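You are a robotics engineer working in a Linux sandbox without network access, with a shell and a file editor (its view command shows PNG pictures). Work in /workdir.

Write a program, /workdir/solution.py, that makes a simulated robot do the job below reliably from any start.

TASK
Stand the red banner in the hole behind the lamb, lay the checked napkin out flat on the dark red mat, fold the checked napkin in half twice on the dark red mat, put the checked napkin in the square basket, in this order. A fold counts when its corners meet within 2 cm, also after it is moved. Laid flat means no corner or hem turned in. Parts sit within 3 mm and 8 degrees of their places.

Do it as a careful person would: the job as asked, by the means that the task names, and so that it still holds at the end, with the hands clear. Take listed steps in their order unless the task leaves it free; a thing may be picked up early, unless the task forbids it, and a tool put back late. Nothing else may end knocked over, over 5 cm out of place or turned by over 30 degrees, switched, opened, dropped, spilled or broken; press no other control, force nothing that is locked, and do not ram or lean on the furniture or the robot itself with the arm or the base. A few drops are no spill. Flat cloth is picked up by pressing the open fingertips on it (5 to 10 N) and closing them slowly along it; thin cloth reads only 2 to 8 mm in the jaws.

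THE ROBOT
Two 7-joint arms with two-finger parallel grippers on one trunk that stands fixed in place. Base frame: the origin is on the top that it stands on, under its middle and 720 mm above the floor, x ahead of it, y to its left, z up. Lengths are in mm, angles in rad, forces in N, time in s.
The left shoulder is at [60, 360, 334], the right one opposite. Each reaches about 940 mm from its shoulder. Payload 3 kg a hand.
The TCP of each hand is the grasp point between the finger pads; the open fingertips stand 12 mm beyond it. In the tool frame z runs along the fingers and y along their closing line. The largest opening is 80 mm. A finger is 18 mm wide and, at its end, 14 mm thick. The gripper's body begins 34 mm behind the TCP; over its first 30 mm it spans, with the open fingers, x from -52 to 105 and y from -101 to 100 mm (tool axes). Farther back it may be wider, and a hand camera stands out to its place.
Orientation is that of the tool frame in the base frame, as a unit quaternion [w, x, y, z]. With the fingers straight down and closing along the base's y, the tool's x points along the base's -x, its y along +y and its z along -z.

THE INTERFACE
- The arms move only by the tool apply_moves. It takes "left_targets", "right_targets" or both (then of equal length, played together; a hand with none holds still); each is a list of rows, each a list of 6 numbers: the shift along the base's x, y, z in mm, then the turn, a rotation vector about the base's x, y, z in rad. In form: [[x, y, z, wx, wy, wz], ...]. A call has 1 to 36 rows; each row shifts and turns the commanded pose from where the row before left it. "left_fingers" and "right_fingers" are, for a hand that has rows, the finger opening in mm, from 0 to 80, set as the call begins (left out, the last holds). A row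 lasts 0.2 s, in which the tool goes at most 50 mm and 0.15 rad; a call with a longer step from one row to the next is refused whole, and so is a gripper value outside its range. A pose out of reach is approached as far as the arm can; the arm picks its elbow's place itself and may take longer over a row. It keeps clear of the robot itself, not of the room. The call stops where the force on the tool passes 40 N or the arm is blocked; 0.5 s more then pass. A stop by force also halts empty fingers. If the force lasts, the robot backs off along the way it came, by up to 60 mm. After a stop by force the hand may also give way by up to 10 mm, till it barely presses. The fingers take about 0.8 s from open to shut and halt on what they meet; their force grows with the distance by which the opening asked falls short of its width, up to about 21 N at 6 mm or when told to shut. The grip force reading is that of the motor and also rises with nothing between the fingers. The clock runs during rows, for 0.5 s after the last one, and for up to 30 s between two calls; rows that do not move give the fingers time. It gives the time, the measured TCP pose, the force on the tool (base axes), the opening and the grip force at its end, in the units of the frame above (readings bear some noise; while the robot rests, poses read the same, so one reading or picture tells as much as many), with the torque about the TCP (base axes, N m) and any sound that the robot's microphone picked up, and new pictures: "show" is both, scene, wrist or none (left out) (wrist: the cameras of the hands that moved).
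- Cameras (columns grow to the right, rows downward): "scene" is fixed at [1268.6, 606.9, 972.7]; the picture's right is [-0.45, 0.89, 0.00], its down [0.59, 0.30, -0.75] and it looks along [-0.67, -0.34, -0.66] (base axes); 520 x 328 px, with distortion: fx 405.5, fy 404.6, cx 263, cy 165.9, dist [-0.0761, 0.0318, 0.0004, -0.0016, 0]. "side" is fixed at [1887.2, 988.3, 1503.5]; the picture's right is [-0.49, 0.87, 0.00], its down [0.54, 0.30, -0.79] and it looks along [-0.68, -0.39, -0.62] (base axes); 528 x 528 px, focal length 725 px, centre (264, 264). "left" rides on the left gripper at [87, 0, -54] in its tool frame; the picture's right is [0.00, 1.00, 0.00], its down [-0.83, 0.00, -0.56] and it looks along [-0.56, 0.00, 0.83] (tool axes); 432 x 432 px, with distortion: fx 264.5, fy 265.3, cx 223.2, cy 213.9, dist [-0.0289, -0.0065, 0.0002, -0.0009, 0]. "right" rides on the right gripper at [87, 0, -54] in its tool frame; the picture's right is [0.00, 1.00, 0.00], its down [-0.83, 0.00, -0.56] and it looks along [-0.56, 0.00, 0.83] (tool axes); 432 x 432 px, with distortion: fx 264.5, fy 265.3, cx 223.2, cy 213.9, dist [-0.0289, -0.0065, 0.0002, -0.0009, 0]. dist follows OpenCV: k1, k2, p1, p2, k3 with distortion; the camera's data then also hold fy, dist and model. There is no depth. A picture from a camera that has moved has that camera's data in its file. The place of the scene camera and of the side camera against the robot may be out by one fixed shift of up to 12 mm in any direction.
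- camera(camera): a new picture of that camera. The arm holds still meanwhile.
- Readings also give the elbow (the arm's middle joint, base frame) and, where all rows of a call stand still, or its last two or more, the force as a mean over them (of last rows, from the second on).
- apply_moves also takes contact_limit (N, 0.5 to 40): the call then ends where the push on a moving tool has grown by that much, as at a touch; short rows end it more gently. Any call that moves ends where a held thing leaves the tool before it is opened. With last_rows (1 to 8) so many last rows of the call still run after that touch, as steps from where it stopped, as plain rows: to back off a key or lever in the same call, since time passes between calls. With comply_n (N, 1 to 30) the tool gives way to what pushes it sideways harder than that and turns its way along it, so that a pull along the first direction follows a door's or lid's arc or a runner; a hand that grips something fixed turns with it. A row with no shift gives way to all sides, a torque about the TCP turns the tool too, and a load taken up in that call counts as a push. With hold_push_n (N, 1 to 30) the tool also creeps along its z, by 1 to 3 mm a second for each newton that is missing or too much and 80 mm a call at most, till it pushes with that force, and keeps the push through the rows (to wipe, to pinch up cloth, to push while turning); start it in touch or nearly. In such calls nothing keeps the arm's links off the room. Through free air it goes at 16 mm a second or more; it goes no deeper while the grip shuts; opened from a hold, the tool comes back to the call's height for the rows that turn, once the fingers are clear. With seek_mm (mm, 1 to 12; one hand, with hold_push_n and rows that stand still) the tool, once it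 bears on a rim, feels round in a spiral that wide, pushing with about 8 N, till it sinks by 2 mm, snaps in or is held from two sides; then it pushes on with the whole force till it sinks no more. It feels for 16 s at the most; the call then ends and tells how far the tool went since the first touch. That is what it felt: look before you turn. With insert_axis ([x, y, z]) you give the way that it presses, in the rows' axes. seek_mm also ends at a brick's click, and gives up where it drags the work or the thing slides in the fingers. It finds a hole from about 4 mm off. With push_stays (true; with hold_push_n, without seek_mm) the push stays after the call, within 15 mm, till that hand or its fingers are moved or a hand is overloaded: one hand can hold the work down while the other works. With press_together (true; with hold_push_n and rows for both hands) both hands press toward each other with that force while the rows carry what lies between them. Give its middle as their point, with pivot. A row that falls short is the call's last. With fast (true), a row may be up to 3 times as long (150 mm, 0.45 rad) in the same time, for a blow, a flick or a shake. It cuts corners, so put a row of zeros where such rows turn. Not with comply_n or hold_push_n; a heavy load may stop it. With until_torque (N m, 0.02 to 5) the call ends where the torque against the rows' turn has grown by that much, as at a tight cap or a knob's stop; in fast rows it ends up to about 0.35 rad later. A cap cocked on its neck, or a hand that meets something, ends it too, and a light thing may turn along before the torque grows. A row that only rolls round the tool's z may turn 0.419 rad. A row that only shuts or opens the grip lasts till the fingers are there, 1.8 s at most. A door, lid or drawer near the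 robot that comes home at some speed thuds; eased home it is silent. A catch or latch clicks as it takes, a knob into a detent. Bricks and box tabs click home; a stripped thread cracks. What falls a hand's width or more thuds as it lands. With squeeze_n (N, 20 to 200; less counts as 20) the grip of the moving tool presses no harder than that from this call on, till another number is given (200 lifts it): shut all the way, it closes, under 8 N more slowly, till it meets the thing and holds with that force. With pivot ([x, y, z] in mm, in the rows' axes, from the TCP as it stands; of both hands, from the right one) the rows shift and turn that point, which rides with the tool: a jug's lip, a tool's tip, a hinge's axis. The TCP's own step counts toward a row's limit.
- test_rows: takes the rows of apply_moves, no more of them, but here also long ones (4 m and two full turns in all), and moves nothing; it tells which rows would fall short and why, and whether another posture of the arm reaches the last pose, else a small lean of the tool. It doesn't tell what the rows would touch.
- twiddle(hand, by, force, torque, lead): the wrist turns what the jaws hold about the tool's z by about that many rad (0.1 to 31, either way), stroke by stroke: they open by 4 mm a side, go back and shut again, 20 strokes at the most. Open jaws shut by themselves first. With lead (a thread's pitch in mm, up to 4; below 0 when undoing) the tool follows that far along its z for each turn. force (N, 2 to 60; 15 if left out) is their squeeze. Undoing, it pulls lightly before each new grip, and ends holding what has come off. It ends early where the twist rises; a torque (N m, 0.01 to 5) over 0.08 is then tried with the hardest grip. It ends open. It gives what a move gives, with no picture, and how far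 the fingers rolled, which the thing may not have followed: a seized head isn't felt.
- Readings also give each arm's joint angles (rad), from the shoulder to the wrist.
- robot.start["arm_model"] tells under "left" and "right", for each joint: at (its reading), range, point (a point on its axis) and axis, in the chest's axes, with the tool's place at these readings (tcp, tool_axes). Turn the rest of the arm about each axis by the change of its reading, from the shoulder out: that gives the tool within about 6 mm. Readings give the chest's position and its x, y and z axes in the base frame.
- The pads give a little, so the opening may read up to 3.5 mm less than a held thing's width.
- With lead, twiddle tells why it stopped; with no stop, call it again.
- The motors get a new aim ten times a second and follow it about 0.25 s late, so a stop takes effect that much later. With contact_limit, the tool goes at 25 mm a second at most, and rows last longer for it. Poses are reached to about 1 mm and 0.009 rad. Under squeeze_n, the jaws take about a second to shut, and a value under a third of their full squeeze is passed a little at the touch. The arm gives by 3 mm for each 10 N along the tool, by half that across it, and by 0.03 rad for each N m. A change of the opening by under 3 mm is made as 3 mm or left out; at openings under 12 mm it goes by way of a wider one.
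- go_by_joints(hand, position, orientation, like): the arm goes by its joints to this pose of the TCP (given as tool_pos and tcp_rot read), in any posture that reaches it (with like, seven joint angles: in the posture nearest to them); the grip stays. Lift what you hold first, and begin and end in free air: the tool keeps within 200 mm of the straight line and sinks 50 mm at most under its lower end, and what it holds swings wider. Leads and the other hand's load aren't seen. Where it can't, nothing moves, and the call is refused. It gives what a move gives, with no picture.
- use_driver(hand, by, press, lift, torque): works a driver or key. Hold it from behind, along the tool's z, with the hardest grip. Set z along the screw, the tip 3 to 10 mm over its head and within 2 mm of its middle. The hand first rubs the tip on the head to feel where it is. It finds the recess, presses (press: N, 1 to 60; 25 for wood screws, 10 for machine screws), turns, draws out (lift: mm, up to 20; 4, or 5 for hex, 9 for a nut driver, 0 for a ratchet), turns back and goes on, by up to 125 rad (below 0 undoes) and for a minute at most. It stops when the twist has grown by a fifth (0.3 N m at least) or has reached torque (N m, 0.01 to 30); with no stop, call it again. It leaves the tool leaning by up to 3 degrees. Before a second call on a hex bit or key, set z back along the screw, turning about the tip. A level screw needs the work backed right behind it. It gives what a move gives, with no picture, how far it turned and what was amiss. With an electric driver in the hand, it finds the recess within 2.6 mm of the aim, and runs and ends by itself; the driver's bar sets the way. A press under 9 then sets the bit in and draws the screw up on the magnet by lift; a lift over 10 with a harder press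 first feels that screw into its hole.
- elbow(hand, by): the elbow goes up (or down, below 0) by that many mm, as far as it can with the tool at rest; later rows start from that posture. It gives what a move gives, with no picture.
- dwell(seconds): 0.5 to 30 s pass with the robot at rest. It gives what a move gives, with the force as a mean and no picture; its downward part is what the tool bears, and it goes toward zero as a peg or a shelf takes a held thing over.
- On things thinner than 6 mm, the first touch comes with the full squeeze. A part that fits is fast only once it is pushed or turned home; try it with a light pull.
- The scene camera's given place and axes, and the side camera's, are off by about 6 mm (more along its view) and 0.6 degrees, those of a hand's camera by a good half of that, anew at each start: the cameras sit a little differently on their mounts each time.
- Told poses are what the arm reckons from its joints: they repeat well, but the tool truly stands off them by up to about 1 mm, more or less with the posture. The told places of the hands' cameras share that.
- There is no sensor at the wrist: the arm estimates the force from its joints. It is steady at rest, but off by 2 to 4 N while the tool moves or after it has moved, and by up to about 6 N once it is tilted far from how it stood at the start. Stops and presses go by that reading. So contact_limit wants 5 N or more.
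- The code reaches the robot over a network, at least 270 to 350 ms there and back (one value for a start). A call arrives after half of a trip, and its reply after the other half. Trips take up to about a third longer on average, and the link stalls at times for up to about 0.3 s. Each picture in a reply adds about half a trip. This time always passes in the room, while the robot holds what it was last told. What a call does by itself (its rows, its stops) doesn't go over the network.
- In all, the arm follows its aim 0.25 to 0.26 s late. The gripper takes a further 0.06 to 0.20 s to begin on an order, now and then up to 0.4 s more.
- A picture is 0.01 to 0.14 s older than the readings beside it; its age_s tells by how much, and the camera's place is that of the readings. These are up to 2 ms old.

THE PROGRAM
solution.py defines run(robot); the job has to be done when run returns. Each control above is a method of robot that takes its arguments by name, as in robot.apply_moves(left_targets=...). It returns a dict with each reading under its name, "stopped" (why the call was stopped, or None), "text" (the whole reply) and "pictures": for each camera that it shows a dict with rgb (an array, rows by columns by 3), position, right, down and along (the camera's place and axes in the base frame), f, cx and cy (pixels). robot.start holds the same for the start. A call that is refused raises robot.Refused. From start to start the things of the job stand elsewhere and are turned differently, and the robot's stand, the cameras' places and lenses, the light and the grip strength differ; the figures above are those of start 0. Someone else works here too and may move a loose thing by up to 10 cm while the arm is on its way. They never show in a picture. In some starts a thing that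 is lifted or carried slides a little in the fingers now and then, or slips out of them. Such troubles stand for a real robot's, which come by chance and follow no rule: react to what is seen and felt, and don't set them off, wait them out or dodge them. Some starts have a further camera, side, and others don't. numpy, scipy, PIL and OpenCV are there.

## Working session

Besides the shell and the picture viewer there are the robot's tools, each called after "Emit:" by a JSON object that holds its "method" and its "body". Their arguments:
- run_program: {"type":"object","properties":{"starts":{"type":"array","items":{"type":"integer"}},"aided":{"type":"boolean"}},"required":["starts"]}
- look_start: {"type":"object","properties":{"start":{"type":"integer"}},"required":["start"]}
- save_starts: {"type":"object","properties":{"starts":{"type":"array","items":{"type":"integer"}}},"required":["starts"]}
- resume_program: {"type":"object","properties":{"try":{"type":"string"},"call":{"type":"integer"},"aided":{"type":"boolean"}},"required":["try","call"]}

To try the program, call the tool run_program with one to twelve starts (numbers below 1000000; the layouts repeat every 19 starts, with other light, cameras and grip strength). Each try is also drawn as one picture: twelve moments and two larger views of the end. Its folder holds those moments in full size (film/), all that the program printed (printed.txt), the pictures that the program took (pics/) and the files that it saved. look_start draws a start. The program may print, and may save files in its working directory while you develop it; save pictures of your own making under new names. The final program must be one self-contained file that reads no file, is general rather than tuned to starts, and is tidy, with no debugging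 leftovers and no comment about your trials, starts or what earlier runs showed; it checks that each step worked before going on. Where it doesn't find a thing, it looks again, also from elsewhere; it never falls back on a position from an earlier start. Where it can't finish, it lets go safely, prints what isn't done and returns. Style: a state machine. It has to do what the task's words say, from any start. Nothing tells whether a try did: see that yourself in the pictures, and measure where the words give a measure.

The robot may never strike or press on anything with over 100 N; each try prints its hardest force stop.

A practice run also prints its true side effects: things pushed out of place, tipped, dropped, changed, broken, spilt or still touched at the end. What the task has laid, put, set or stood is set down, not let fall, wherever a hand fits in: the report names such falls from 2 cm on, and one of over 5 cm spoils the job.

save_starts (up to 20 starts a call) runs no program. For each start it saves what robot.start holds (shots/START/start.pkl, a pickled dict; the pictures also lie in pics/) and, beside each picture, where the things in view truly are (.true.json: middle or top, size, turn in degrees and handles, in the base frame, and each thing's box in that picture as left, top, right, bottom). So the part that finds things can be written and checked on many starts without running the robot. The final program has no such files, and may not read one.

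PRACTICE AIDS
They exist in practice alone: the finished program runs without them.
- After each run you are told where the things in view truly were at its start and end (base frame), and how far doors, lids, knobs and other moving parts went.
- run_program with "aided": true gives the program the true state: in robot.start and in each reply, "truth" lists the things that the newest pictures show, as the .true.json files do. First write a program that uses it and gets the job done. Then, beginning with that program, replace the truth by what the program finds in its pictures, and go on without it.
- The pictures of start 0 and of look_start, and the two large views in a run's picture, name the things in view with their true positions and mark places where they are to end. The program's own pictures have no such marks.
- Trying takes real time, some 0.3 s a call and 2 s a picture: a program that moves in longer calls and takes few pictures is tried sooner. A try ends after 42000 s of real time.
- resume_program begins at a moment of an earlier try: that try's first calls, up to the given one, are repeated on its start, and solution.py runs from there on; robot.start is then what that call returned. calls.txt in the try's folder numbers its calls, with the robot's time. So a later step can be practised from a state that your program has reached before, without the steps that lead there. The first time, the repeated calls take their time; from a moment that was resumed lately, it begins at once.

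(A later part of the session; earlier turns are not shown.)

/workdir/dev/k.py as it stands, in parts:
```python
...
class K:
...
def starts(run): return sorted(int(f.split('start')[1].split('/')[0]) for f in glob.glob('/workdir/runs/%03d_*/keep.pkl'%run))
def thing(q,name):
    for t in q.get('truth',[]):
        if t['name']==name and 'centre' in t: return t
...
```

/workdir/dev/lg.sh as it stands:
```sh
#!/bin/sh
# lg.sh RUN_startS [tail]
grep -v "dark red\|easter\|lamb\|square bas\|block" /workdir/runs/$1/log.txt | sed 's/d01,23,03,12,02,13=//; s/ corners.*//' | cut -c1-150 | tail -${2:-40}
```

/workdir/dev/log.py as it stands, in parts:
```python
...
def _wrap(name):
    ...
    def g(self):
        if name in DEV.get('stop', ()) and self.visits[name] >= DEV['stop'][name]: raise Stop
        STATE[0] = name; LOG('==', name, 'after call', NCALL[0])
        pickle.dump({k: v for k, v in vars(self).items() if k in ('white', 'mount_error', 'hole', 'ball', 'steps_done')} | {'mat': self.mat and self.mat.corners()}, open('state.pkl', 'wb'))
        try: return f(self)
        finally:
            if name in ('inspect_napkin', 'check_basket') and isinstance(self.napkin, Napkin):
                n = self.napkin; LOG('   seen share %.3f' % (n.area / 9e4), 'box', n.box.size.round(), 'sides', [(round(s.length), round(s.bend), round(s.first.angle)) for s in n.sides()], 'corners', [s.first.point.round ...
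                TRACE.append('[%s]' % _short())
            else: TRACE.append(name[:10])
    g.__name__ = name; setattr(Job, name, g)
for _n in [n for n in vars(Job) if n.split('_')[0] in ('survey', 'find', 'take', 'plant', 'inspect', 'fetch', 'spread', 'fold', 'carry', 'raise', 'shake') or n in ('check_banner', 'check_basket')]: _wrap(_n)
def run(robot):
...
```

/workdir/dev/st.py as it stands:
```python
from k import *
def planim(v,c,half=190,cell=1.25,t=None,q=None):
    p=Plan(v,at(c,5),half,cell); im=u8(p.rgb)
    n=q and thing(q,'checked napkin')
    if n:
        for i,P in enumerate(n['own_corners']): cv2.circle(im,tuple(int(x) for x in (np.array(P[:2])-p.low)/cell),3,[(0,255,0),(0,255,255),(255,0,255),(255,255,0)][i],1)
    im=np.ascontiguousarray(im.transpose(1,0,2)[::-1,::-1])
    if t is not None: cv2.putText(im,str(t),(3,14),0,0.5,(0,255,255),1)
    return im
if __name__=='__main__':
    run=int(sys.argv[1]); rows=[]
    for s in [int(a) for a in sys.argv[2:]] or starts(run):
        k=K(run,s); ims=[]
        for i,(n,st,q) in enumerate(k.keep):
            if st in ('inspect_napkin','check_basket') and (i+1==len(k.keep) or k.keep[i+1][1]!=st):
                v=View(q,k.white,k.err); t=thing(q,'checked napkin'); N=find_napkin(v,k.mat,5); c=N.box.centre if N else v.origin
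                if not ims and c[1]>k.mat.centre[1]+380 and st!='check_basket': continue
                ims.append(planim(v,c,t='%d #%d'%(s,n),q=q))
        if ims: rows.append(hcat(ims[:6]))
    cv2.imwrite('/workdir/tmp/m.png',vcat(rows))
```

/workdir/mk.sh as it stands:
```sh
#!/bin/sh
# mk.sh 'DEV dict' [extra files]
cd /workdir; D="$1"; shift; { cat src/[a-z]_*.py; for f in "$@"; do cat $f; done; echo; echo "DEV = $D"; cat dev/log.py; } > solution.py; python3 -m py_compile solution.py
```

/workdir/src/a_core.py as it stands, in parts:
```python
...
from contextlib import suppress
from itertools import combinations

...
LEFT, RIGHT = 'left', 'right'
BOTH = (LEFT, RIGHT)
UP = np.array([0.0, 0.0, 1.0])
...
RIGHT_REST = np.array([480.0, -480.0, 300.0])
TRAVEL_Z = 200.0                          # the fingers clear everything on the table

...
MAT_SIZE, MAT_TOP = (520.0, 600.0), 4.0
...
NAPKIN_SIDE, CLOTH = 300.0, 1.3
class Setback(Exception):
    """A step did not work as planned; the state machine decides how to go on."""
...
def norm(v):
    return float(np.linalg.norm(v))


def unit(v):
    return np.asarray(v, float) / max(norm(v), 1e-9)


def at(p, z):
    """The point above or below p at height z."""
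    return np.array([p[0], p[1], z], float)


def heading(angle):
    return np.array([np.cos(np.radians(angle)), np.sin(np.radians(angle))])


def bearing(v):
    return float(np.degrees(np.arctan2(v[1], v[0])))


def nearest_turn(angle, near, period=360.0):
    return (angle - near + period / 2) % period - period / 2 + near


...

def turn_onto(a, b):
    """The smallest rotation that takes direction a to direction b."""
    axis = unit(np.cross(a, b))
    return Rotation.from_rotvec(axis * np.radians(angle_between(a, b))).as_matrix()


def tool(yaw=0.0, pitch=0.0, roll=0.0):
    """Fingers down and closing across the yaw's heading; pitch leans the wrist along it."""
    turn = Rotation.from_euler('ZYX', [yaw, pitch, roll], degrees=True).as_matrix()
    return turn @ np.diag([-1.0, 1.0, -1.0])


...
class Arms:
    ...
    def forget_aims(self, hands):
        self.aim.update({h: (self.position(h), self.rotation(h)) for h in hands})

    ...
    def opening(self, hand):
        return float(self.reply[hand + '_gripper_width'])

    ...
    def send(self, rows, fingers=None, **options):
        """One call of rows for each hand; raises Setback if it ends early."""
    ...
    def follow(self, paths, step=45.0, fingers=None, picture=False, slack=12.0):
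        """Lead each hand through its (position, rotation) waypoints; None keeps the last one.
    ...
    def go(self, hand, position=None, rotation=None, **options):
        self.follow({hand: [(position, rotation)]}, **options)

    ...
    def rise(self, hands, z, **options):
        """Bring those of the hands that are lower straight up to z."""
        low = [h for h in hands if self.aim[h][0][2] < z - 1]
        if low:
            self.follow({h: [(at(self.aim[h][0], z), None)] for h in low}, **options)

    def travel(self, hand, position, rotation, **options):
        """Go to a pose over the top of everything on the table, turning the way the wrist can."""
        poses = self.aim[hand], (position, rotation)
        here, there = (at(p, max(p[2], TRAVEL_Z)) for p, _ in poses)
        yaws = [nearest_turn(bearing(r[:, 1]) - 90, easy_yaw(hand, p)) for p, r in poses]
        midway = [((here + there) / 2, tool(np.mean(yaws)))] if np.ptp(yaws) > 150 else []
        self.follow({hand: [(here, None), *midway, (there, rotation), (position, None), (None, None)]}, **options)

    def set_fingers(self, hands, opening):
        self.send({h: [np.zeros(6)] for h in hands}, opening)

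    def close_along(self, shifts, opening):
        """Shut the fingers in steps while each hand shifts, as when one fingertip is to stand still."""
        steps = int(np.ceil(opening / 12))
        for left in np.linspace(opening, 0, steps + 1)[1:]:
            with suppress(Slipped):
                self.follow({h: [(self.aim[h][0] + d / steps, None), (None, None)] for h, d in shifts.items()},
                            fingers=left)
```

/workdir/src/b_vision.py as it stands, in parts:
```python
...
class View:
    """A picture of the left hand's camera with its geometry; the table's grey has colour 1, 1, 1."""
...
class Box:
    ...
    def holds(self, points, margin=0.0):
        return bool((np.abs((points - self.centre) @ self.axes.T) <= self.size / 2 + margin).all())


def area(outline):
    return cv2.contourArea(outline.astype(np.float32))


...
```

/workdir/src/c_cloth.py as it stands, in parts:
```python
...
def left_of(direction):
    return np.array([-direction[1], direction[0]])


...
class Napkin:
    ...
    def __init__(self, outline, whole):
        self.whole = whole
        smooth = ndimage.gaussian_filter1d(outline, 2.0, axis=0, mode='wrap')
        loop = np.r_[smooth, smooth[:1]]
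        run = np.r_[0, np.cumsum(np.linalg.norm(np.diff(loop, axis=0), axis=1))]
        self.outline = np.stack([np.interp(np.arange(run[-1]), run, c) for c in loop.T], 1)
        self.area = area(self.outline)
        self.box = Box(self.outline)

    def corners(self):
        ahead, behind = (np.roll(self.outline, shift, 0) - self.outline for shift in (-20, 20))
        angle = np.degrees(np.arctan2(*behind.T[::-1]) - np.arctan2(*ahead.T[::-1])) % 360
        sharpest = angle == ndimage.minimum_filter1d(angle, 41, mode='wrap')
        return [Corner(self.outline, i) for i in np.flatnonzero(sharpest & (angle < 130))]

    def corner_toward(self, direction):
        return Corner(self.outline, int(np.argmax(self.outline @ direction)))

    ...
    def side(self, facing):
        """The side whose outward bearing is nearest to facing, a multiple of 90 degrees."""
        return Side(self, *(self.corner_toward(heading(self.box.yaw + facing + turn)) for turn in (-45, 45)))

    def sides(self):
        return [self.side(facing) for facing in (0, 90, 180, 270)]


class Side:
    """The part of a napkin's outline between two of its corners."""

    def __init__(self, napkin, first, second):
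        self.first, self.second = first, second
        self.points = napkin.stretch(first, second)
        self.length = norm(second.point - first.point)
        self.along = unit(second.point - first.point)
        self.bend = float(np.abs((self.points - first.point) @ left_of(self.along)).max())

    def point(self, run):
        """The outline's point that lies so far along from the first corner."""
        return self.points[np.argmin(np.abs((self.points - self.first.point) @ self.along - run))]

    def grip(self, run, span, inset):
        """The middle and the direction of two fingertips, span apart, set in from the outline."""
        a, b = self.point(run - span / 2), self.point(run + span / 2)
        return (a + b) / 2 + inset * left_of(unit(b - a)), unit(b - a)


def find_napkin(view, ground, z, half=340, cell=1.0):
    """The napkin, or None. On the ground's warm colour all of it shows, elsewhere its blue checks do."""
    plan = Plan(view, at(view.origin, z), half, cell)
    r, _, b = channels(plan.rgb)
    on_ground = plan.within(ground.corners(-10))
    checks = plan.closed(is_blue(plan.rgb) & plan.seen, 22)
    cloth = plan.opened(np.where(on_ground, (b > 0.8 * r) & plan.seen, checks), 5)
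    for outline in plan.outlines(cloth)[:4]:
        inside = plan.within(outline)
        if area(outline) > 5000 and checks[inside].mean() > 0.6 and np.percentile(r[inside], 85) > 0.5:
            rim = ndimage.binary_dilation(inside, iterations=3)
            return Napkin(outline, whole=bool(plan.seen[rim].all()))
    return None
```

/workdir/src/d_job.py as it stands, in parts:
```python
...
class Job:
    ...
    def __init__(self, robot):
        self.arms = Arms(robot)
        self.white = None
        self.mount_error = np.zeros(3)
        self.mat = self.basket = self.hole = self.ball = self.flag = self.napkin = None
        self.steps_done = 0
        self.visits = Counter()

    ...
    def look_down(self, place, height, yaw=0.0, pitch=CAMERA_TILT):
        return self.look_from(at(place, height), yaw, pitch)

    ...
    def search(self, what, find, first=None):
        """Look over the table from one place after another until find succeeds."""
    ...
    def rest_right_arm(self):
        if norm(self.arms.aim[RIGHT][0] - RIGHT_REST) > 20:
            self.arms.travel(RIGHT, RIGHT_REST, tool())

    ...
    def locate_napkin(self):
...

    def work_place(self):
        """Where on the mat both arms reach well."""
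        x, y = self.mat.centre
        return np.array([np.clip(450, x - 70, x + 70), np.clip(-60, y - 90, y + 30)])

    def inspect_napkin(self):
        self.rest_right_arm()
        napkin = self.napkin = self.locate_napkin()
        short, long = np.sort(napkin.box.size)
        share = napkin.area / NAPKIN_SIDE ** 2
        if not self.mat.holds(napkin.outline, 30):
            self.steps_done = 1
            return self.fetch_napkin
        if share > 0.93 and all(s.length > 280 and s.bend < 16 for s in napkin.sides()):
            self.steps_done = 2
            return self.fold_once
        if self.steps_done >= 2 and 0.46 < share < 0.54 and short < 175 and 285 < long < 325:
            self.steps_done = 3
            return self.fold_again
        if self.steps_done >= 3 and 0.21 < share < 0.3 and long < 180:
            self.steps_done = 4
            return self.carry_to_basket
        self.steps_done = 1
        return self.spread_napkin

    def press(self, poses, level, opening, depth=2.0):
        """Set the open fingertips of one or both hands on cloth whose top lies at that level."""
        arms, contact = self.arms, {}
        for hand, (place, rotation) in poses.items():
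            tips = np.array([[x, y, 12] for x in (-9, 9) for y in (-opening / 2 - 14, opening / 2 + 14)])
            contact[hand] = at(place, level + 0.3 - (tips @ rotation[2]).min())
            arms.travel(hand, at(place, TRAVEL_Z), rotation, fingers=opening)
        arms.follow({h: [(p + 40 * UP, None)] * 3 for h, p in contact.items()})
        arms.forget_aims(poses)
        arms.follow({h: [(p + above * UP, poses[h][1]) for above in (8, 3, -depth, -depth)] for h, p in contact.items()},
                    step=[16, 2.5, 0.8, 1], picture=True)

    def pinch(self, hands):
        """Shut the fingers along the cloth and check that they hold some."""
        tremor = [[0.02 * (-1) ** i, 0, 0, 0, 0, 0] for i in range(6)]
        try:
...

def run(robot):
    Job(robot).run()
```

View /workdir/tmp/m.png

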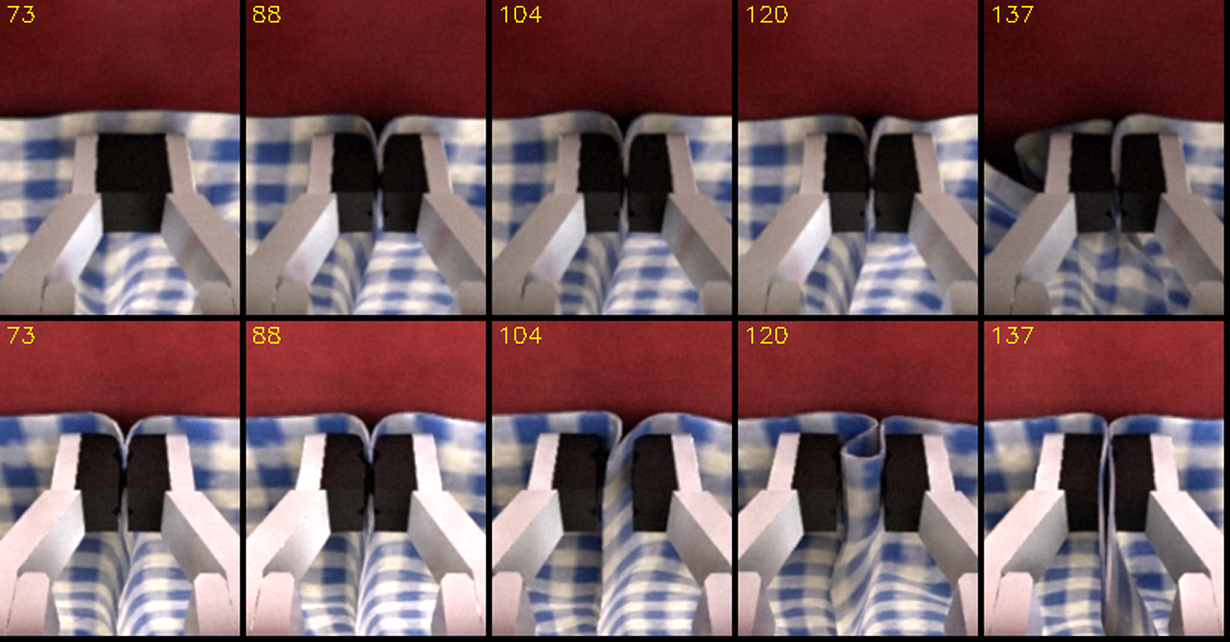

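```bash
cd /workdir && python3 - <<'EOF'
s=open('src/d_job.py').read()
i=s.index('    def work_place(self):'); j=s.index('def run(robot):')
s=s[:i]+'''    def work_place(self):
        """Where on the mat both arms reach well."""
        x, y = self.mat.centre
        return np.array([np.clip(465, x - 75, x + 75), np.clip(-30, y - 110, y + 110)])

    def inspect_napkin(self):
        self.rest_right_arm()
        napkin = self.napkin = self.locate_napkin()
        self.steps_done, reached = 1, self.steps_done
        if not self.mat.holds(napkin.outline, 60):
            return self.fetch_napkin
        if self.mat.holds(napkin.outline):
            if napkin.is_flat():
                self.steps_done = 2
                return self.fold_once
            if reached >= 2 and napkin.is_folded(1):
                self.steps_done = 3
                return self.fold_again
            if reached >= 3 and napkin.is_folded(2):
                self.steps_done = 4
                return self.tow_to_basket
        return self.spread_napkin if napkin.best_hem(self.trailing) else self.fetch_napkin

    def pinch(self, poses, opening, level=MAT_TOP + CLOTH, depth=2.5, shift=None):
        """Press the open fingertips on cloth whose top lies at that level and shut them along it."""
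        arms, contact = self.arms, {}
        for hand, (place, rotation) in poses.items():
            tips = np.array([[x, y, 12] for x in (-9, 9) for y in (-opening / 2 - 14, opening / 2 + 14)])
            contact[hand] = at(place, level + 0.3 - (tips @ rotation[2]).min())
            arms.travel(hand, at(place, TRAVEL_Z), rotation, fingers=opening)
        arms.follow({h: [(p + 40 * UP, None)] * 3 for h, p in contact.items()})
        arms.forget_aims(poses)
        arms.follow({h: [(p + above * UP, poses[h][1]) for above in (8, 3, -depth, -depth)] for h, p in contact.items()},
                    step=[16, 2.5, 0.8, 1])
        if shift is not None:
            arms.move_jaws({h: shift for h in poses}, 0)
        tremor = [[0.02 * (-1) ** i, 0, 0, 0, 0, 0] for i in range(6)]
        try:
            arms.send({h: tremor for h in poses}, 0)
        except Slipped:
            arms.set_fingers(poses, 0)

    def check_holding(self, hands):
        for hand in hands:
            if self.arms.opening(hand) < 0.9:
                raise Setback(f'the {hand} hand holds no cloth')

    def pinch_ridge(self, grips, opening, pitch=0.0):
        """Pinch up a ridge between two grips, each a place and a closing direction, and lift it a little."""
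        grips = sorted(grips, key=lambda grip: grip[0] @ heading(-55))
        across = grips[1][0] - grips[0][0]
        self.pinch({hand: (place, tool(nearest_turn(bearing(closing) + 90, bearing(across) + turn, 180), pitch))
                    for hand, turn, (place, closing) in zip(BOTH, (0, 180), grips)}, opening)
        self.arms.rise(BOTH, 34, step=8)
        self.check_holding(BOTH)
        return Ridge(self.arms, norm(across), bearing(across), pitch)

    def fetch_napkin(self):
        """Draw the napkin over the mat by one corner, which opens the hems that trail."""
        arms, napkin = self.arms, self.napkin
        corner = napkin.corner_toward(heading(-45))
        place = corner.point + 38 * corner.ahead + 20 * corner.behind
        level = CLOTH + MAT_TOP * self.mat.holds(place, 20)
        self.pinch({LEFT: (place, tool(nearest_turn(bearing(corner.ahead) - 90, -30, 180)))}, 50, level)
        arms.rise([LEFT], 50, step=10)
        self.check_holding([LEFT])
        y = self.mat.centre[1]
        arms.follow({LEFT: [((640, y + 200, 50), None), ((520, y + 20, 50), tool(-30)),
                            ((370, y - 90, 45), tool(-50)), ((380, y - 83, 22), None)]}, step=25)
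        arms.set_fingers([LEFT], 30)
        self.napkin, self.trailing = (np.array([480, y + 50]), 450), 0
        return self.inspect_napkin

    def spread_napkin(self):
        """Hang the napkin from the two corners of one hem and draw it out over the mat."""
        arms, hem = self.arms, self.napkin.best_hem(self.trailing)
        ridge = self.pinch_ridge(hem.corner_grips(33, 12), 47)
        facing = hem.facing + ridge.square_up()
        place = self.work_place()
        ridge.lead(place, facing, [(-30, 200), (-170, 310), (-170, 310)], step=25)
        self.check_holding(BOTH)
        ridge.lead(place, facing, [(-170, 270), (-125, 225), (45, 75), (108, 36), (98, 25), (100, 20), (100, 16),
                                   (112, 16)], step=[20, 20, 20, 20, 4, 2, 0.8, 4])
        arms.move_jaws({h: at(38 * heading(facing), 0) for h in BOTH}, 66)
        arms.rise(BOTH, TRAVEL_Z, step=25)
        self.napkin, self.trailing = (place, 425), facing + 180
        return self.inspect_napkin

    def lay_doubled(self, ridge, start, facing):
        """Lift a ridge till both halves hang free, and lay them down together from start on."""
        ridge.square_up()
        self.arms.rise(BOTH, 170, step=18)
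        ridge.lead(start, facing, [(0, 170)] * 5, step=20)
        self.check_holding(BOTH)
        ridge.lead(start, facing, [(5, 150), (22, 132), (140, 33), (170, 26)], step=12)
        self.arms.set_fingers(BOTH, 40)
        ridge.lead(start, facing, [(195, 32), (200, TRAVEL_Z)], step=[6, 25])

    def fold_once(self):
        """Lift the napkin by the middles of two opposite hems and lay it down doubled."""
        ridge = self.pinch_ridge([self.napkin.side(facing).middle_grip(12) for facing in (0, 180)], 43)
        place = self.work_place()
        self.lay_doubled(ridge, place + (0, 100), -90)
        self.napkin, self.trailing = (place, 370), 90
        return self.inspect_napkin

    def fold_again(self):
        """Lift the strip by the middles of its long sides and lay it down doubled."""
        grips = [self.napkin.side(90).middle_grip(10), self.napkin.side(270).middle_grip(17)]
        ridge = self.pinch_ridge(grips, 46, pitch=-16)
        place = self.work_place()
        self.lay_doubled(ridge, place - (90, 0), 0)
        self.napkin, self.trailing = (place + (15, 0), 220), 180
        return self.inspect_napkin

    def tow_to_basket(self):
        """Tow the napkin by its last crease, so that its layers stay together, and draw it in over the rim."""
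        arms = self.arms
        self.basket = self.search('the basket', find_basket)
        place, along = self.napkin.side(0).middle_grip(12)
        inward = left_of(along)
        self.pinch({LEFT: (place, tool(bearing(along) - 180))}, 48, level=7, depth=0.5, shift=at(24 * inward, 0))
        arms.rise([LEFT], 26, step=4)
        self.check_holding([LEFT])
        start = arms.aim[LEFT][0][:2]

        def beside(ahead, aside=0):
            return self.basket.centre + (ahead, aside - 10) @ self.basket.axes

        lane = [start, start + (40, 5), (LANE_X - 20, start[1] + 50), (LANE_X, start[1] + 120),
                (LANE_X, beside(290, -90)[1]), (LANE_X - 10, beside(290, -25)[1]), beside(250), beside(200)]
        arms.follow({LEFT: [(at(p, 26), tool(course - 90)) for p, course in towing(lane, bearing(-inward))]}, step=16)
        self.check_holding([LEFT])
        entry = (144, 88, 0), (90, 88, 0), (50, 75, 0), (15, 58, 5), (-15, 45, 10), (-45, 34, 14)
        arms.follow({LEFT: [(at(beside(ahead), z), tool(self.basket.yaw + 90, 0, roll)) for ahead, z, roll in entry]},
                    step=10)
        arms.set_fingers([LEFT], 24)
        arms.go(LEFT, at(beside(-50), 90), tool(self.basket.yaw + 90, 0, 20), step=15)
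        return self.check_basket

    def check_basket(self):
        view = self.look_down(self.basket.centre, 300, 0, 18)
        self.napkin = find_napkin(view, self.basket, 8)
        self.steps_done = 5
        return None


'''+s[j:]
s=s.replace("        self.steps_done = 0\n","        self.trailing = 0.0\n        self.steps_done = 0\n")
open('src/d_job.py','w').write(s)

s=open('src/a_core.py').read()
i=s.index('    def close_along(')
s=s[:i]+'''    def move_jaws(self, shifts, opening):
        """Bring the fingers to an opening in steps while each hand shifts, so that one fingertip can stand still."""
        now = max(self.opening(h) for h in shifts)
        steps = max(1, int(abs(opening - now) / 11.5))
        for width in np.linspace(now, opening, steps + 1)[1:]:
            with suppress(Slipped):
                self.follow({h: [(self.aim[h][0] + d / steps, None), (None, None)] for h, d in shifts.items()},
                            fingers=width)


class Ridge:
    """Both hands, back to back, with a ridge of cloth between them; turn is the bearing from left to right."""

    def __init__(self, arms, length, turn, pitch):
        self.arms, self.length, self.turn, self.pitch = arms, length, turn, pitch

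    def square_up(self):
        """From now on hold the ridge along the nearest axis of the base; returns the change of bearing."""
        change = nearest_turn(0, self.turn, 90) - self.turn
        self.turn += change
        return change

    def lead(self, origin, facing, waypoints, **options):
        """Lead the ridge's middle through waypoints: how far from the origin toward facing, and how high."""
        self.arms.follow({hand: [(at(origin + ahead * heading(facing) - (self.length / 2 + 1) * heading(yaw), z),
                                  tool(yaw, self.pitch)) for ahead, z in waypoints]
                          for hand, yaw in zip(BOTH, (self.turn, self.turn + 180))}, **options)


def towing(path, course, trail=60.0, step=15.0):
    """Points along a path, each with the bearing of a thing that trails behind it."""
    path = np.array(path, float)
    tail = path[0] - trail * heading(course)
    for point in resample(path, step)[1:]:
        course = bearing(point - tail)
        tail = point - trail * heading(course)
        yield point, course
'''
s=s.replace('''def turn_onto(a, b):''','''def resample(path, step):
    """Points along a path, a step apart."""
    run = np.r_[0, np.cumsum(np.linalg.norm(np.diff(path, axis=0), axis=1))]
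    return np.stack([np.interp(np.arange(0, run[-1], step), run, c) for c in path.T], 1)


def turn_onto(a, b):''')
s=s.replace("TRAVEL_Z = 200.0 ","LANE_X = 650.0                            # the free strip along the table's far edge\nTRAVEL_Z = 200.0 ")
open('src/a_core.py','w').write(s)

s=open('src/c_cloth.py').read()
s=s.replace('''        loop = np.r_[smooth, smooth[:1]]
        run = np.r_[0, np.cumsum(np.linalg.norm(np.diff(loop, axis=0), axis=1))]
        self.outline = np.stack([np.interp(np.arange(run[-1]), run, c) for c in loop.T], 1)
        self.area = area(self.outline)
''','''        self.outline = resample(np.r_[smooth, smooth[:1]], 1.0)
        self.share = area(self.outline) / NAPKIN_SIDE ** 2
''')
s=s.replace('''(0, 90, 180, 270)]

''','''(0, 90, 180, 270)]

    def best_hem(self, facing):
        """The stretch between two corners that looks most like a whole hem and faces that way, or None."""
        stretches = [Side(self, a, b) for a, b in permutations(self.corners(), 2)]
        stretches = [s for s in stretches if 190 < s.length < 400 and s.bend < 60]
        return min(stretches, default=None, key=lambda s: s.flaw() - 25 * heading(s.facing) @ heading(facing))

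    def is_flat(self):
        return self.share > 0.925 and all(s.length > 282 and s.bend < 16 for s in self.sides())

    def is_folded(self, times):
        short, long = np.sort(self.box.size)
        if times == 1:
            return 0.46 < self.share < 0.54 and short < 175 and 285 < long < 325
        return 0.21 < self.share < 0.3 and long < 180

''',1)
i=s.index('    def point(self, run)'); j=s.index('def find_napkin')
s=s[:i]+'''    def flaw(self):
        """How unlike a whole hem with two square corners this side is."""
        skew = sum(max(abs(corner.angle - 90) - 20, 0) for corner in (self.first, self.second))
        return abs(self.length - NAPKIN_SIDE) + abs(len(self.points) - NAPKIN_SIDE) + self.bend + skew

    def middle_grip(self, inset):
        """A place set in from the side's middle, and the side's direction there."""
        run = (self.points - self.first.point) @ self.along
        a, b = (self.points[np.argmin(np.abs(run - self.length / 2 - reach))] for reach in (-30, 30))
        return (a + b) / 2 + inset * left_of(unit(b - a)), unit(b - a)

    def corner_grips(self, depth, inset):
        """For each end, a place on the adjoining side and a closing direction across this one."""
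        ends = ((self.first.point, self.first.behind, self.first.ahead),
                (self.second.point, self.second.ahead, self.second.behind))
        return [(point + depth * adjoining + inset * own, unit(adjoining + left_of(self.along)))
                for point, adjoining, own in ends]


'''+s[j:]
s=s.replace("        self.bend = float","        self.facing = bearing(self.along) - 90\n        self.bend = float")
open('src/c_cloth.py','w').write(s)
s=open('src/a_core.py').read().replace("import combinations","import combinations, permutations"); open('src/a_core.py','w').write(s)
s=open('dev/log.py').read().replace("(n.area / 9e4)","n.share").replace("'carry',","'tow',"); open('dev/log.py','w').write(s)
EOF
./mk.sh "{'stop':{'inspect_napkin':9}}"
```

```text
(no output)
```

Emit:
{"method": "run_program", "body": {"starts": [114,115,116,117,118,120], "aided": true}}

```text
start 114: the program ran to its end; ended at 290 s after 92 calls; force stops 0; side effects: none; picture: runs/038_start114/film.png
truly, at the start (base frame, mm): plaster lamb middle [226.0, 230.0, 40.0], turned 152.0 degrees; easter banner middle [435.0, 214.0, 73.0], turned -84.0 degrees; checked napkin middle [599.0, 322.0, 11.0], its own corners [[504.0, 440.0, 1.0], [507.0, 224.0, 1.0], [690.0, 192.0, 1.0], [683.0, 427.0, 1.0]], 48% lying open; dark red mat top [447.0, -151.0, 4.0], turned -90.0 degrees; square basket top [361.0, 413.0, 5.0], turned -90.0 degrees; banner block middle [432.0, 241.0, 12.0], turned -84.0 degrees; square basket middle [361.0, 413.0, 15.0], turned -90.0 degrees; white egg middle [546.0, 742.0, 71.0], turned 0.0 degrees; dark red mat middle [447.0, -151.0, 2.0], turned -90.0 degrees; dye bowl middle [290.0, 750.0, 80.0], turned 0.0 degrees;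 white egg middle [494.0, 794.0, 71.0], turned 0.0 degrees; boiled egg tray middle [520.0, 820.0, 50.0], turned 90.0 degrees
truly, at the end (base frame, mm): plaster lamb middle [226.0, 231.0, 40.0], turned 152.0 degrees; easter banner middle [287.0, 194.0, 71.0], turned -37.0 degrees; checked napkin middle [378.0, 403.0, 9.0], its own corners [[440.0, 319.0, 6.0], [443.0, 339.0, 10.0], [457.0, 338.0, 6.0], [453.0, 328.0, 6.0]], 29% lying open; dark red mat top [447.0, -151.0, 4.0], turned -90.0 degrees; square basket top [361.0, 413.0, 5.0], turned -90.0 degrees; square basket middle [361.0, 413.0, 15.0], turned -90.0 degrees; banner block middle [433.0, 241.0, 12.0], turned -85.0 degrees; small t-shirt middle [369.0, -584.0, 52.0], its own corners (two of the hem, then the upper outer ends) [[479.0, -559.0, 55.0], [476.0, -634.0, 49.0], [397.0, -651.0, 51.0], [400.0, -521.0, 52.0]], the middle of its top edge [480.0, -582.0, 51.0], 29% lying open; folded t-shirt middle [376.0, -582.0, 31.0], turned -89.0 degrees; folded t-shirt middle [387.0, -589.0, 10.0], turned -91.0 degrees; white egg middle [546.0, 742.0, 71.0], turned 0.0 degrees; dye bowl middle [290.0, 750.0, 80.0], turned 0.0 degrees; white egg middle [494.0, 794.0, 71.0], turned 0.0 degrees; dark red mat middle [447.0, -151.0, 2.0], turned -90.0 degrees
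survey find_banne take_banne plant_bann check_bann [0.48] fetch_napk [0.72] spread_nap [1.00] fold_once [0.51/5,11] fold_again [0.26/14] tow_to_bas [0.29/25] t=290 real 685

start 115: the program ran to its end; ended at 285 s after 92 calls; force stops 0; side effects: none; picture: runs/038_start115/film.png
truly, at the start (base frame, mm): plaster lamb middle [292.0, 217.0, 40.0], turned 162.0 degrees; easter banner middle [437.0, 200.0, 73.0], turned -83.0 degrees; checked napkin middle [599.0, 322.0, 11.0], its own corners [[504.0, 440.0, 1.0], [507.0, 224.0, 1.0], [690.0, 192.0, 1.0], [683.0, 427.0, 1.0]], 48% lying open; dark red mat top [414.0, -150.0, 4.0], turned -90.0 degrees; square basket top [361.0, 413.0, 5.0], turned -90.0 degrees; square basket middle [361.0, 413.0, 15.0], turned -90.0 degrees; banner block middle [433.0, 227.0, 12.0], turned -83.0 degrees; white egg middle [546.0, 742.0, 71.0], turned 0.0 degrees; dark red mat middle [414.0, -150.0, 2.0], turned -90.0 degrees
truly, at the end (base frame, mm): plaster lamb middle [291.0, 217.0, 40.0], turned 162.0 degrees; easter banner middle [358.0, 189.0, 71.0], turned -31.0 degrees; checked napkin middle [365.0, 401.0, 10.0], its own corners [[428.0, 325.0, 6.0], [426.0, 329.0, 8.0], [456.0, 336.0, 6.0], [425.0, 331.0, 7.0]], 27% lying open; dark red mat top [414.0, -150.0, 4.0], turned -90.0 degrees; square basket top [361.0, 413.0, 5.0], turned -90.0 degrees; square basket middle [361.0, 413.0, 15.0], turned -90.0 degrees; banner block middle [433.0, 226.0, 12.0], turned -83.0 degrees; small t-shirt middle [369.0, -584.0, 52.0], its own corners (two of the hem, then the upper outer ends) [[479.0, -559.0, 55.0], [476.0, -634.0, 49.0], [397.0, -651.0, 51.0], [400.0, -521.0, 52.0]], the middle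 of its top edge [480.0, -582.0, 51.0], 29% lying open; folded t-shirt middle [376.0, -582.0, 31.0], turned -89.0 degrees; dye bowl middle [290.0, 750.0, 80.0], turned 0.0 degrees; white egg middle [494.0, 794.0, 71.0], turned 0.0 degrees; dark red mat middle [414.0, -150.0, 2.0], turned -90.0 degrees
survey find_banne take_banne plant_bann check_bann [0.48] fetch_napk [0.78] spread_nap [1.00] fold_once [0.52/9,11] fold_again [0.27/31] tow_to_bas [0.27/31] t=284 real 680

start 116: the program ran to its end; ended at 296 s after 93 calls; force stops 0; side effects: none; picture: runs/038_start116/film.png
truly, at the start (base frame, mm): plaster lamb middle [277.0, 204.0, 40.0], turned -178.0 degrees; easter banner middle [411.0, 214.0, 73.0], turned -78.0 degrees; checked napkin middle [599.0, 322.0, 11.0], its own corners [[504.0, 440.0, 1.0], [507.0, 224.0, 1.0], [690.0, 192.0, 1.0], [683.0, 427.0, 1.0]], 48% lying open; dark red mat top [414.0, -145.0, 4.0], turned -89.0 degrees; square basket top [361.0, 413.0, 5.0], turned -90.0 degrees; square basket middle [361.0, 413.0, 15.0], turned -90.0 degrees; white egg middle [546.0, 742.0, 71.0], turned 0.0 degrees; banner block middle [406.0, 241.0, 12.0], turned -78.0 degrees; white egg middle [494.0, 794.0, 71.0], turned 0.0 degrees; dark red mat middle [414.0, -145.0, 2.0], turned -89.0 degrees; dye bowl middle [290.0, 750.0, 80.0], turned 0.0 degrees; boiled egg tray middle [520.0, 820.0, 50.0], turned 90.0 degrees
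truly, at the end (base frame, mm): plaster lamb middle [277.0, 204.0, 40.0], turned -178.0 degrees; easter banner middle [345.0, 192.0, 71.0], turned -31.0 degrees; checked napkin middle [368.0, 395.0, 9.0], its own corners [[441.0, 321.0, 6.0], [440.0, 333.0, 15.0], [448.0, 336.0, 8.0], [448.0, 331.0, 6.0]], 27% lying open; dark red mat top [414.0, -145.0, 4.0], turned -89.0 degrees; square basket top [361.0, 413.0, 5.0], turned -90.0 degrees; square basket middle [361.0, 413.0, 15.0], turned -90.0 degrees; banner block middle [406.0, 241.0, 12.0], turned -78.0 degrees; small t-shirt middle [369.0, -584.0, 52.0], its own corners (two of the hem, then the upper outer ends) [[479.0, -559.0, 55.0], [476.0, -634.0, 49.0], [397.0, -651.0, 51.0], [400.0, -521.0, 52.0]], the middle of its top edge [480.0, -582.0, 51.0], 29% lying open; folded t-shirt middle [376.0, -582.0, 31.0], turned -89.0 degrees; folded t-shirt middle [387.0, -589.0, 10.0], turned -91.0 degrees; white egg middle [546.0, 742.0, 71.0], turned 0.0 degrees; dye bowl middle [290.0, 750.0, 80.0], turned 0.0 degrees; white egg middle [494.0, 794.0, 71.0], turned 0.0 degrees
survey find_banne take_banne plant_bann check_bann [0.48] fetch_napk [0.72] spread_nap [0.99] fold_once [0.52/7,10] fold_again [0.26/16] tow_to_bas [0.27/17] t=296 real 692

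start 117: the program ran to its end; ended at 287 s after 92 calls; force stops 0; side effects: none; picture: runs/038_start117/film.png
truly, at the start (base frame, mm): plaster lamb middle [225.0, 224.0, 40.0], turned 161.0 degrees; easter banner middle [430.0, 217.0, 73.0], turned -98.0 degrees; checked napkin middle [599.0, 322.0, 11.0], its own corners [[504.0, 440.0, 1.0], [507.0, 224.0, 1.0], [690.0, 192.0, 1.0], [683.0, 427.0, 1.0]], 48% lying open; dark red mat top [419.0, -157.0, 4.0], turned -89.0 degrees; square basket top [361.0, 413.0, 5.0], turned -90.0 degrees; banner block middle [433.0, 244.0, 12.0], turned -98.0 degrees; square basket middle [361.0, 413.0, 15.0], turned -90.0 degrees; dark red mat middle [419.0, -157.0, 2.0], turned -89.0 degrees; white egg middle [546.0, 742.0, 71.0], turned 0.0 degrees; dye bowl middle [290.0, 750.0, 80.0], turned 0.0 degrees; white egg middle [494.0, 794.0, 71.0], turned 0.0 degrees
truly, at the end (base frame, mm): plaster lamb middle [225.0, 225.0, 40.0], turned 161.0 degrees; easter banner middle [291.0, 196.0, 71.0], turned -34.0 degrees; checked napkin middle [362.0, 396.0, 8.0], its own corners [[427.0, 315.0, 6.0], [431.0, 331.0, 10.0], [442.0, 336.0, 11.0], [439.0, 327.0, 6.0]], 28% lying open; dark red mat top [419.0, -157.0, 4.0], turned -89.0 degrees; square basket top [361.0, 413.0, 5.0], turned -90.0 degrees; square basket middle [361.0, 413.0, 15.0], turned -90.0 degrees; banner block middle [433.0, 244.0, 12.0], turned -98.0 degrees; small t-shirt middle [369.0, -584.0, 52.0], its own corners (two of the hem, then the upper outer ends) [[479.0, -559.0, 55.0], [476.0, -634.0, 49.0], [397.0, -651.0, 51.0], [400.0, -521.0, 52.0]], the middle of its top edge [480.0, -582.0, 51.0], 29% lying open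; folded t-shirt middle [376.0, -582.0, 31.0], turned -89.0 degrees; folded t-shirt middle [387.0, -589.0, 10.0], turned -91.0 degrees; white egg middle [546.0, 742.0, 71.0], turned 0.0 degrees; dye bowl middle [290.0, 750.0, 80.0], turned 0.0 degrees; white egg middle [494.0, 794.0, 71.0], turned 0.0 degrees; dark red mat middle [419.0, -157.0, 2.0], turned -89.0 degrees
survey find_banne take_banne plant_bann check_bann [0.48] fetch_napk [0.76] spread_nap [1.00] fold_once [0.51/9,10] fold_again [0.27/17] tow_to_bas [0.28/26] t=286 real 668

start 118: the program ran to its end; ended at 287 s after 91 calls; force stops 0; side effects: none; picture: runs/038_start118/film.png
truly, at the start (base frame, mm): plaster lamb middle [275.0, 246.0, 40.0], turned 169.0 degrees; easter banner middle [432.0, 209.0, 73.0], turned -103.0 degrees; checked napkin middle [599.0, 322.0, 11.0], its own corners [[504.0, 440.0, 1.0], [507.0, 224.0, 1.0], [690.0, 192.0, 1.0], [683.0, 427.0, 1.0]], 48% lying open; dark red mat top [438.0, -153.0, 4.0], turned -91.0 degrees; square basket top [361.0, 413.0, 5.0], turned -90.0 degrees; dark red mat middle [438.0, -153.0, 2.0], turned -91.0 degrees; square basket middle [361.0, 413.0, 15.0], turned -90.0 degrees; banner block middle [438.0, 236.0, 12.0], turned -103.0 degrees
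truly, at the end (base frame, mm): plaster lamb middle [275.0, 246.0, 40.0], turned 169.0 degrees; easter banner middle [344.0, 227.0, 71.0], turned -25.0 degrees; checked napkin middle [363.0, 399.0, 9.0], its own corners [[431.0, 320.0, 6.0], [422.0, 333.0, 20.0], [438.0, 334.0, 6.0], [438.0, 329.0, 6.0]], 27% lying open; dark red mat top [438.0, -153.0, 4.0], turned -91.0 degrees; square basket top [361.0, 413.0, 5.0], turned -90.0 degrees; square basket middle [361.0, 413.0, 15.0], turned -90.0 degrees; banner block middle [439.0, 235.0, 12.0], turned -103.0 degrees; small t-shirt middle [369.0, -584.0, 52.0], its own corners (two of the hem, then the upper outer ends) [[479.0, -559.0, 55.0], [476.0, -634.0, 49.0], [397.0, -651.0, 51.0], [400.0, -521.0, 52.0]], the middle of its top edge [480.0, -582.0, 51.0], 29% lying open; folded t-shirt middle [376.0, -582.0, 31.0], turned -89.0 degrees; folded t-shirt middle [387.0, -589.0, 10.0], turned -91.0 degrees; white egg middle [546.0, 742.0, 71.0], turned 0.0 degrees; dye bowl middle [290.0, 750.0, 80.0], turned 0.0 degrees; white egg middle [494.0, 794.0, 71.0], turned 0.0 degrees; dark red mat middle [438.0, -153.0, 2.0], turned -91.0 degrees
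survey find_banne take_banne plant_bann check_bann [0.48] fetch_napk [0.77] spread_nap [1.00] fold_once [0.53/10,14] fold_again [0.25/13] tow_to_bas [0.27/22] t=287 real 695

start 120: the program ran to its end; ended at 282 s after 92 calls; force stops 0; side effects: none; picture: runs/038_start120/film.png
truly, at the start (base frame, mm): plaster lamb middle [268.0, 437.0, 40.0], turned 177.0 degrees; easter banner middle [476.0, 413.0, 73.0], turned -57.0 degrees; checked napkin middle [599.0, 522.0, 11.0], its own corners [[504.0, 640.0, 1.0], [507.0, 424.0, 1.0], [690.0, 392.0, 1.0], [683.0, 627.0, 1.0]], 48% lying open; dark red mat top [394.0, 46.0, 4.0], turned -91.0 degrees; square basket top [361.0, 613.0, 5.0], turned -90.0 degrees; banner block middle [462.0, 436.0, 12.0], turned -57.0 degrees; square basket middle [361.0, 613.0, 15.0], turned -90.0 degrees; dark red mat middle [394.0, 46.0, 2.0], turned -91.0 degrees
truly, at the end (base frame, mm): plaster lamb middle [268.0, 437.0, 40.0], turned 176.0 degrees; easter banner middle [340.0, 440.0, 71.0], turned 14.0 degrees; checked napkin middle [357.0, 610.0, 9.0], its own corners [[430.0, 530.0, 6.0], [433.0, 552.0, 11.0], [429.0, 553.0, 9.0], [431.0, 538.0, 6.0]], 27% lying open; dark red mat top [394.0, 46.0, 4.0], turned -91.0 degrees; square basket top [361.0, 613.0, 5.0], turned -90.0 degrees; square basket middle [361.0, 613.0, 15.0], turned -90.0 degrees; banner block middle [461.0, 436.0, 12.0], turned -57.0 degrees; small t-shirt middle [369.0, -384.0, 52.0], its own corners (two of the hem, then the upper outer ends) [[479.0, -359.0, 55.0], [476.0, -434.0, 49.0], [397.0, -451.0, 51.0], [400.0, -321.0, 52.0]], the middle of its top edge [480.0, -382.0, 51.0], 29% lying open; folded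 t-shirt middle [376.0, -382.0, 31.0], turned -89.0 degrees; folded t-shirt middle [387.0, -389.0, 10.0], turned -91.0 degrees; white egg middle [546.0, 942.0, 71.0], turned 0.0 degrees; dye bowl middle [290.0, 950.0, 80.0], turned 0.0 degrees; white egg middle [494.0, 994.0, 71.0], turned 0.0 degrees
survey find_banne take_banne plant_bann check_bann [0.48] fetch_napk [0.76] spread_nap [1.00] fold_once [0.51/8,10] fold_again [0.28/18] tow_to_bas [0.27/23] t=282 real 692
```

```bash
cd /workdir && python3 dev/st.py 38
```

```text
(no output)
```

View /workdir/tmp/m.png

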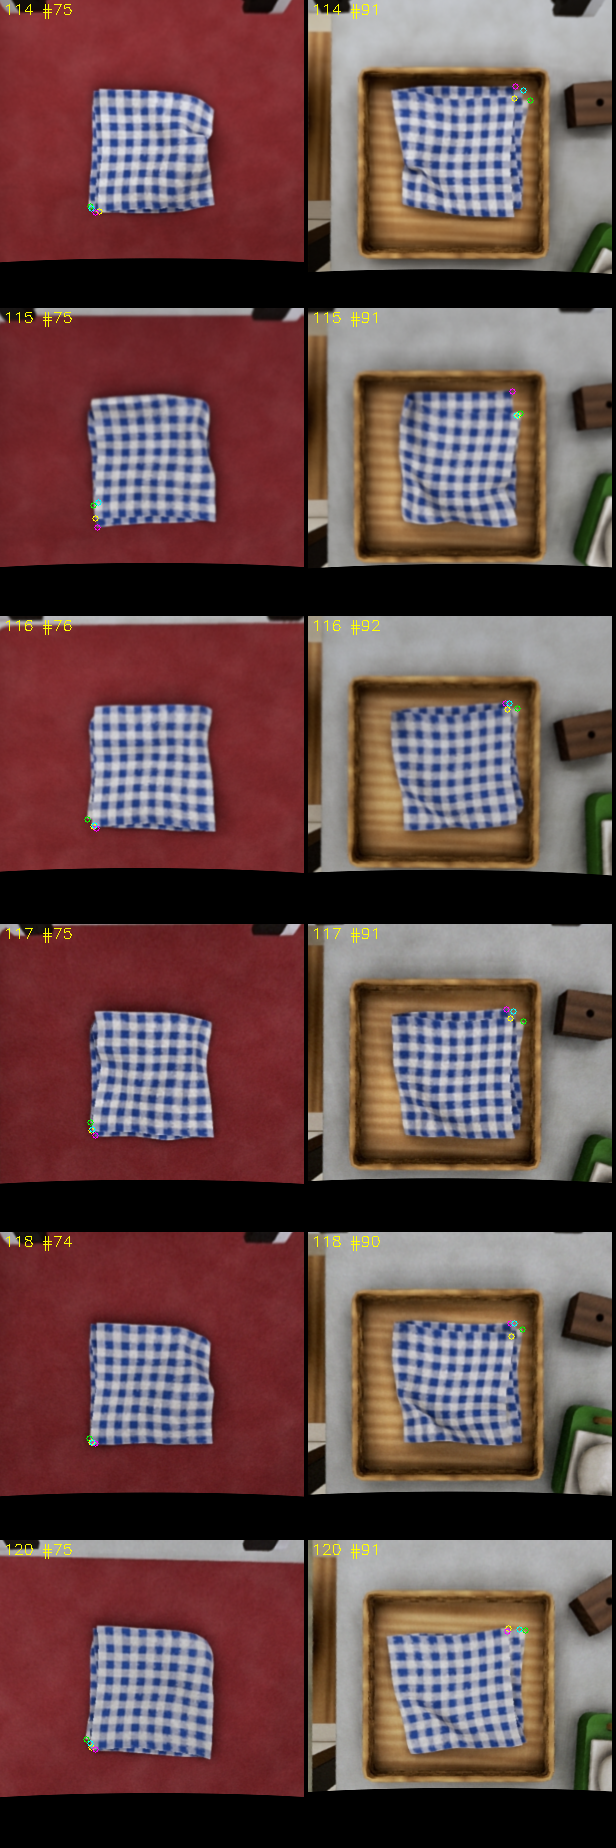

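```bash
cd /workdir && sed -i "s/ and (i+1==len(k.keep) or k.keep\[i+1\]\[1\]!=st):/ and (i+1==len(k.keep) or k.keep[i+1][0]!=n+1 or k.keep[i+1][1]!=st):/" dev/st.py && cat > dev/cs.py <<'EOF'
# cs.py RUN: corner offsets at each stage
from k import *
for run in sys.argv[1:]:
  for s in starts(int(run)):
    k=K(int(run),s); out=[]; last=None
    for n,st,q in k.keep:
        t=thing(q,'checked napkin')
        if st not in ('inspect_napkin','check_basket') or not t or t['own_corners']==last: continue
        last=t['own_corners']; C=np.array(last); D=sorted(norm(C[i]-C[j]) for i,j in combinations(range(4),2))
        N=find_napkin(View(q,k.white,k.err),k.mat,5.3); sz='' if N is None else '%dx%d'%tuple(N.box.size)
        f=lambda v:'(%d,%d,%d)'%tuple(v)
        if D[-1]<70:
            sg=np.array([-1,-1,1]) if st=='check_basket' else 1
            out.append('Q%d %s '%(D[-1],sz)+''.join(f((C[i]-C[1])*sg) for i in (2,3,0)))
        elif D[1]<50: out.append('H %s '%sz+f(C[3]-C[0])+f(C[2]-C[1]))
        elif t['lies_open']>.9: out.append('F%.2f/%.3f'%(t['lies_open'],N.share))
    print(s,' | '.join(out))
EOF
python3 dev/cs.py 38; python3 dev/st.py 38 114 115 118; for s in 114 115 116 117 118 120; do dev/lg.sh 038_start$s 400 | sed -n '/== fold_once/,/== check/p' | grep -o "w[0-9]\.[0-9].*\|== [ft]" | sed 's/| r.*w/,/' | uniq | tr -d '\n'; echo; done
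```

```text
114 F1.00/0.957 | H 304x154 (-10,-5,0)(-4,-2,-1) | Q14 153x155 (-1,5,-2)(4,10,-3)(7,12,-3) | Q25 161x156 (-14,1,-4)(-10,11,-4)(3,20,-4)
115 F1.00/0.960 | H 293x154 (-9,-6,-1)(-7,-5,0) | Q31 162x155 (-11,-2,0)(20,-4,1)(17,2,0) | Q31 167x139 (-30,-7,-2)(1,-2,-1)(-2,4,-2)
116 F0.99/0.958 | H 291x153 (-9,-5,0)(-5,-4,-3) | Q15 158x158 (-2,-4,-2)(1,-2,-3)(9,7,-4) | Q16 154x149 (-8,-3,-7)(-8,2,-9)(-1,12,-9)
117 F1.00/0.949 | H 304x154 (-8,-6,-1)(-7,-5,0) | Q17 161x152 (-6,-4,0)(1,-1,-3)(10,2,-3) | Q26 160x152 (-11,-5,1)(-8,4,-4)(4,16,-4)
118 F1.00/0.960 | H 304x154 (-7,-7,-1)(-7,0,-12) | Q13 152x154 (-1,-5,-12)(0,-1,-12)(5,2,-12) | Q21 151x156 (-16,-1,-14)(-16,4,-14)(-9,13,-14)
120 F1.00/0.957 | H 298x154 (-8,-6,-1)(-5,-6,0) | Q18 157x158 (-3,-5,0)(5,1,-4)(10,7,-4) | Q23 147x158 (4,-1,-2)(2,14,-5)(3,22,-5)
== fw2.1 ,2.6 w2.1 ,2.3 == fw3.9 ,2.1 w3.6 ,2.1 w4.4 ,2.3 == tw2.1 
== fw1.9 ,1.9 == fw3.0 ,1.9 == tw9.4 w2.4 w2.2 
== fw3.2 ,2.1 w2.1 ,2.1 == fw2.4 ,1.9 w2.3 ,1.9 w2.7 ,1.9 == t
== fw2.2 ,2.0 == fw2.2 ,2.0 == tw2.8 
== fw2.7 ,1.9 w2.3 ,1.9 == fw3.0 ,1.9 == tw5.3 w3.0 w2.3 
== fw2.0 ,2.0 == fw2.8 ,1.7 w3.1 ,1.7 == tw3.1 w2.5 
```

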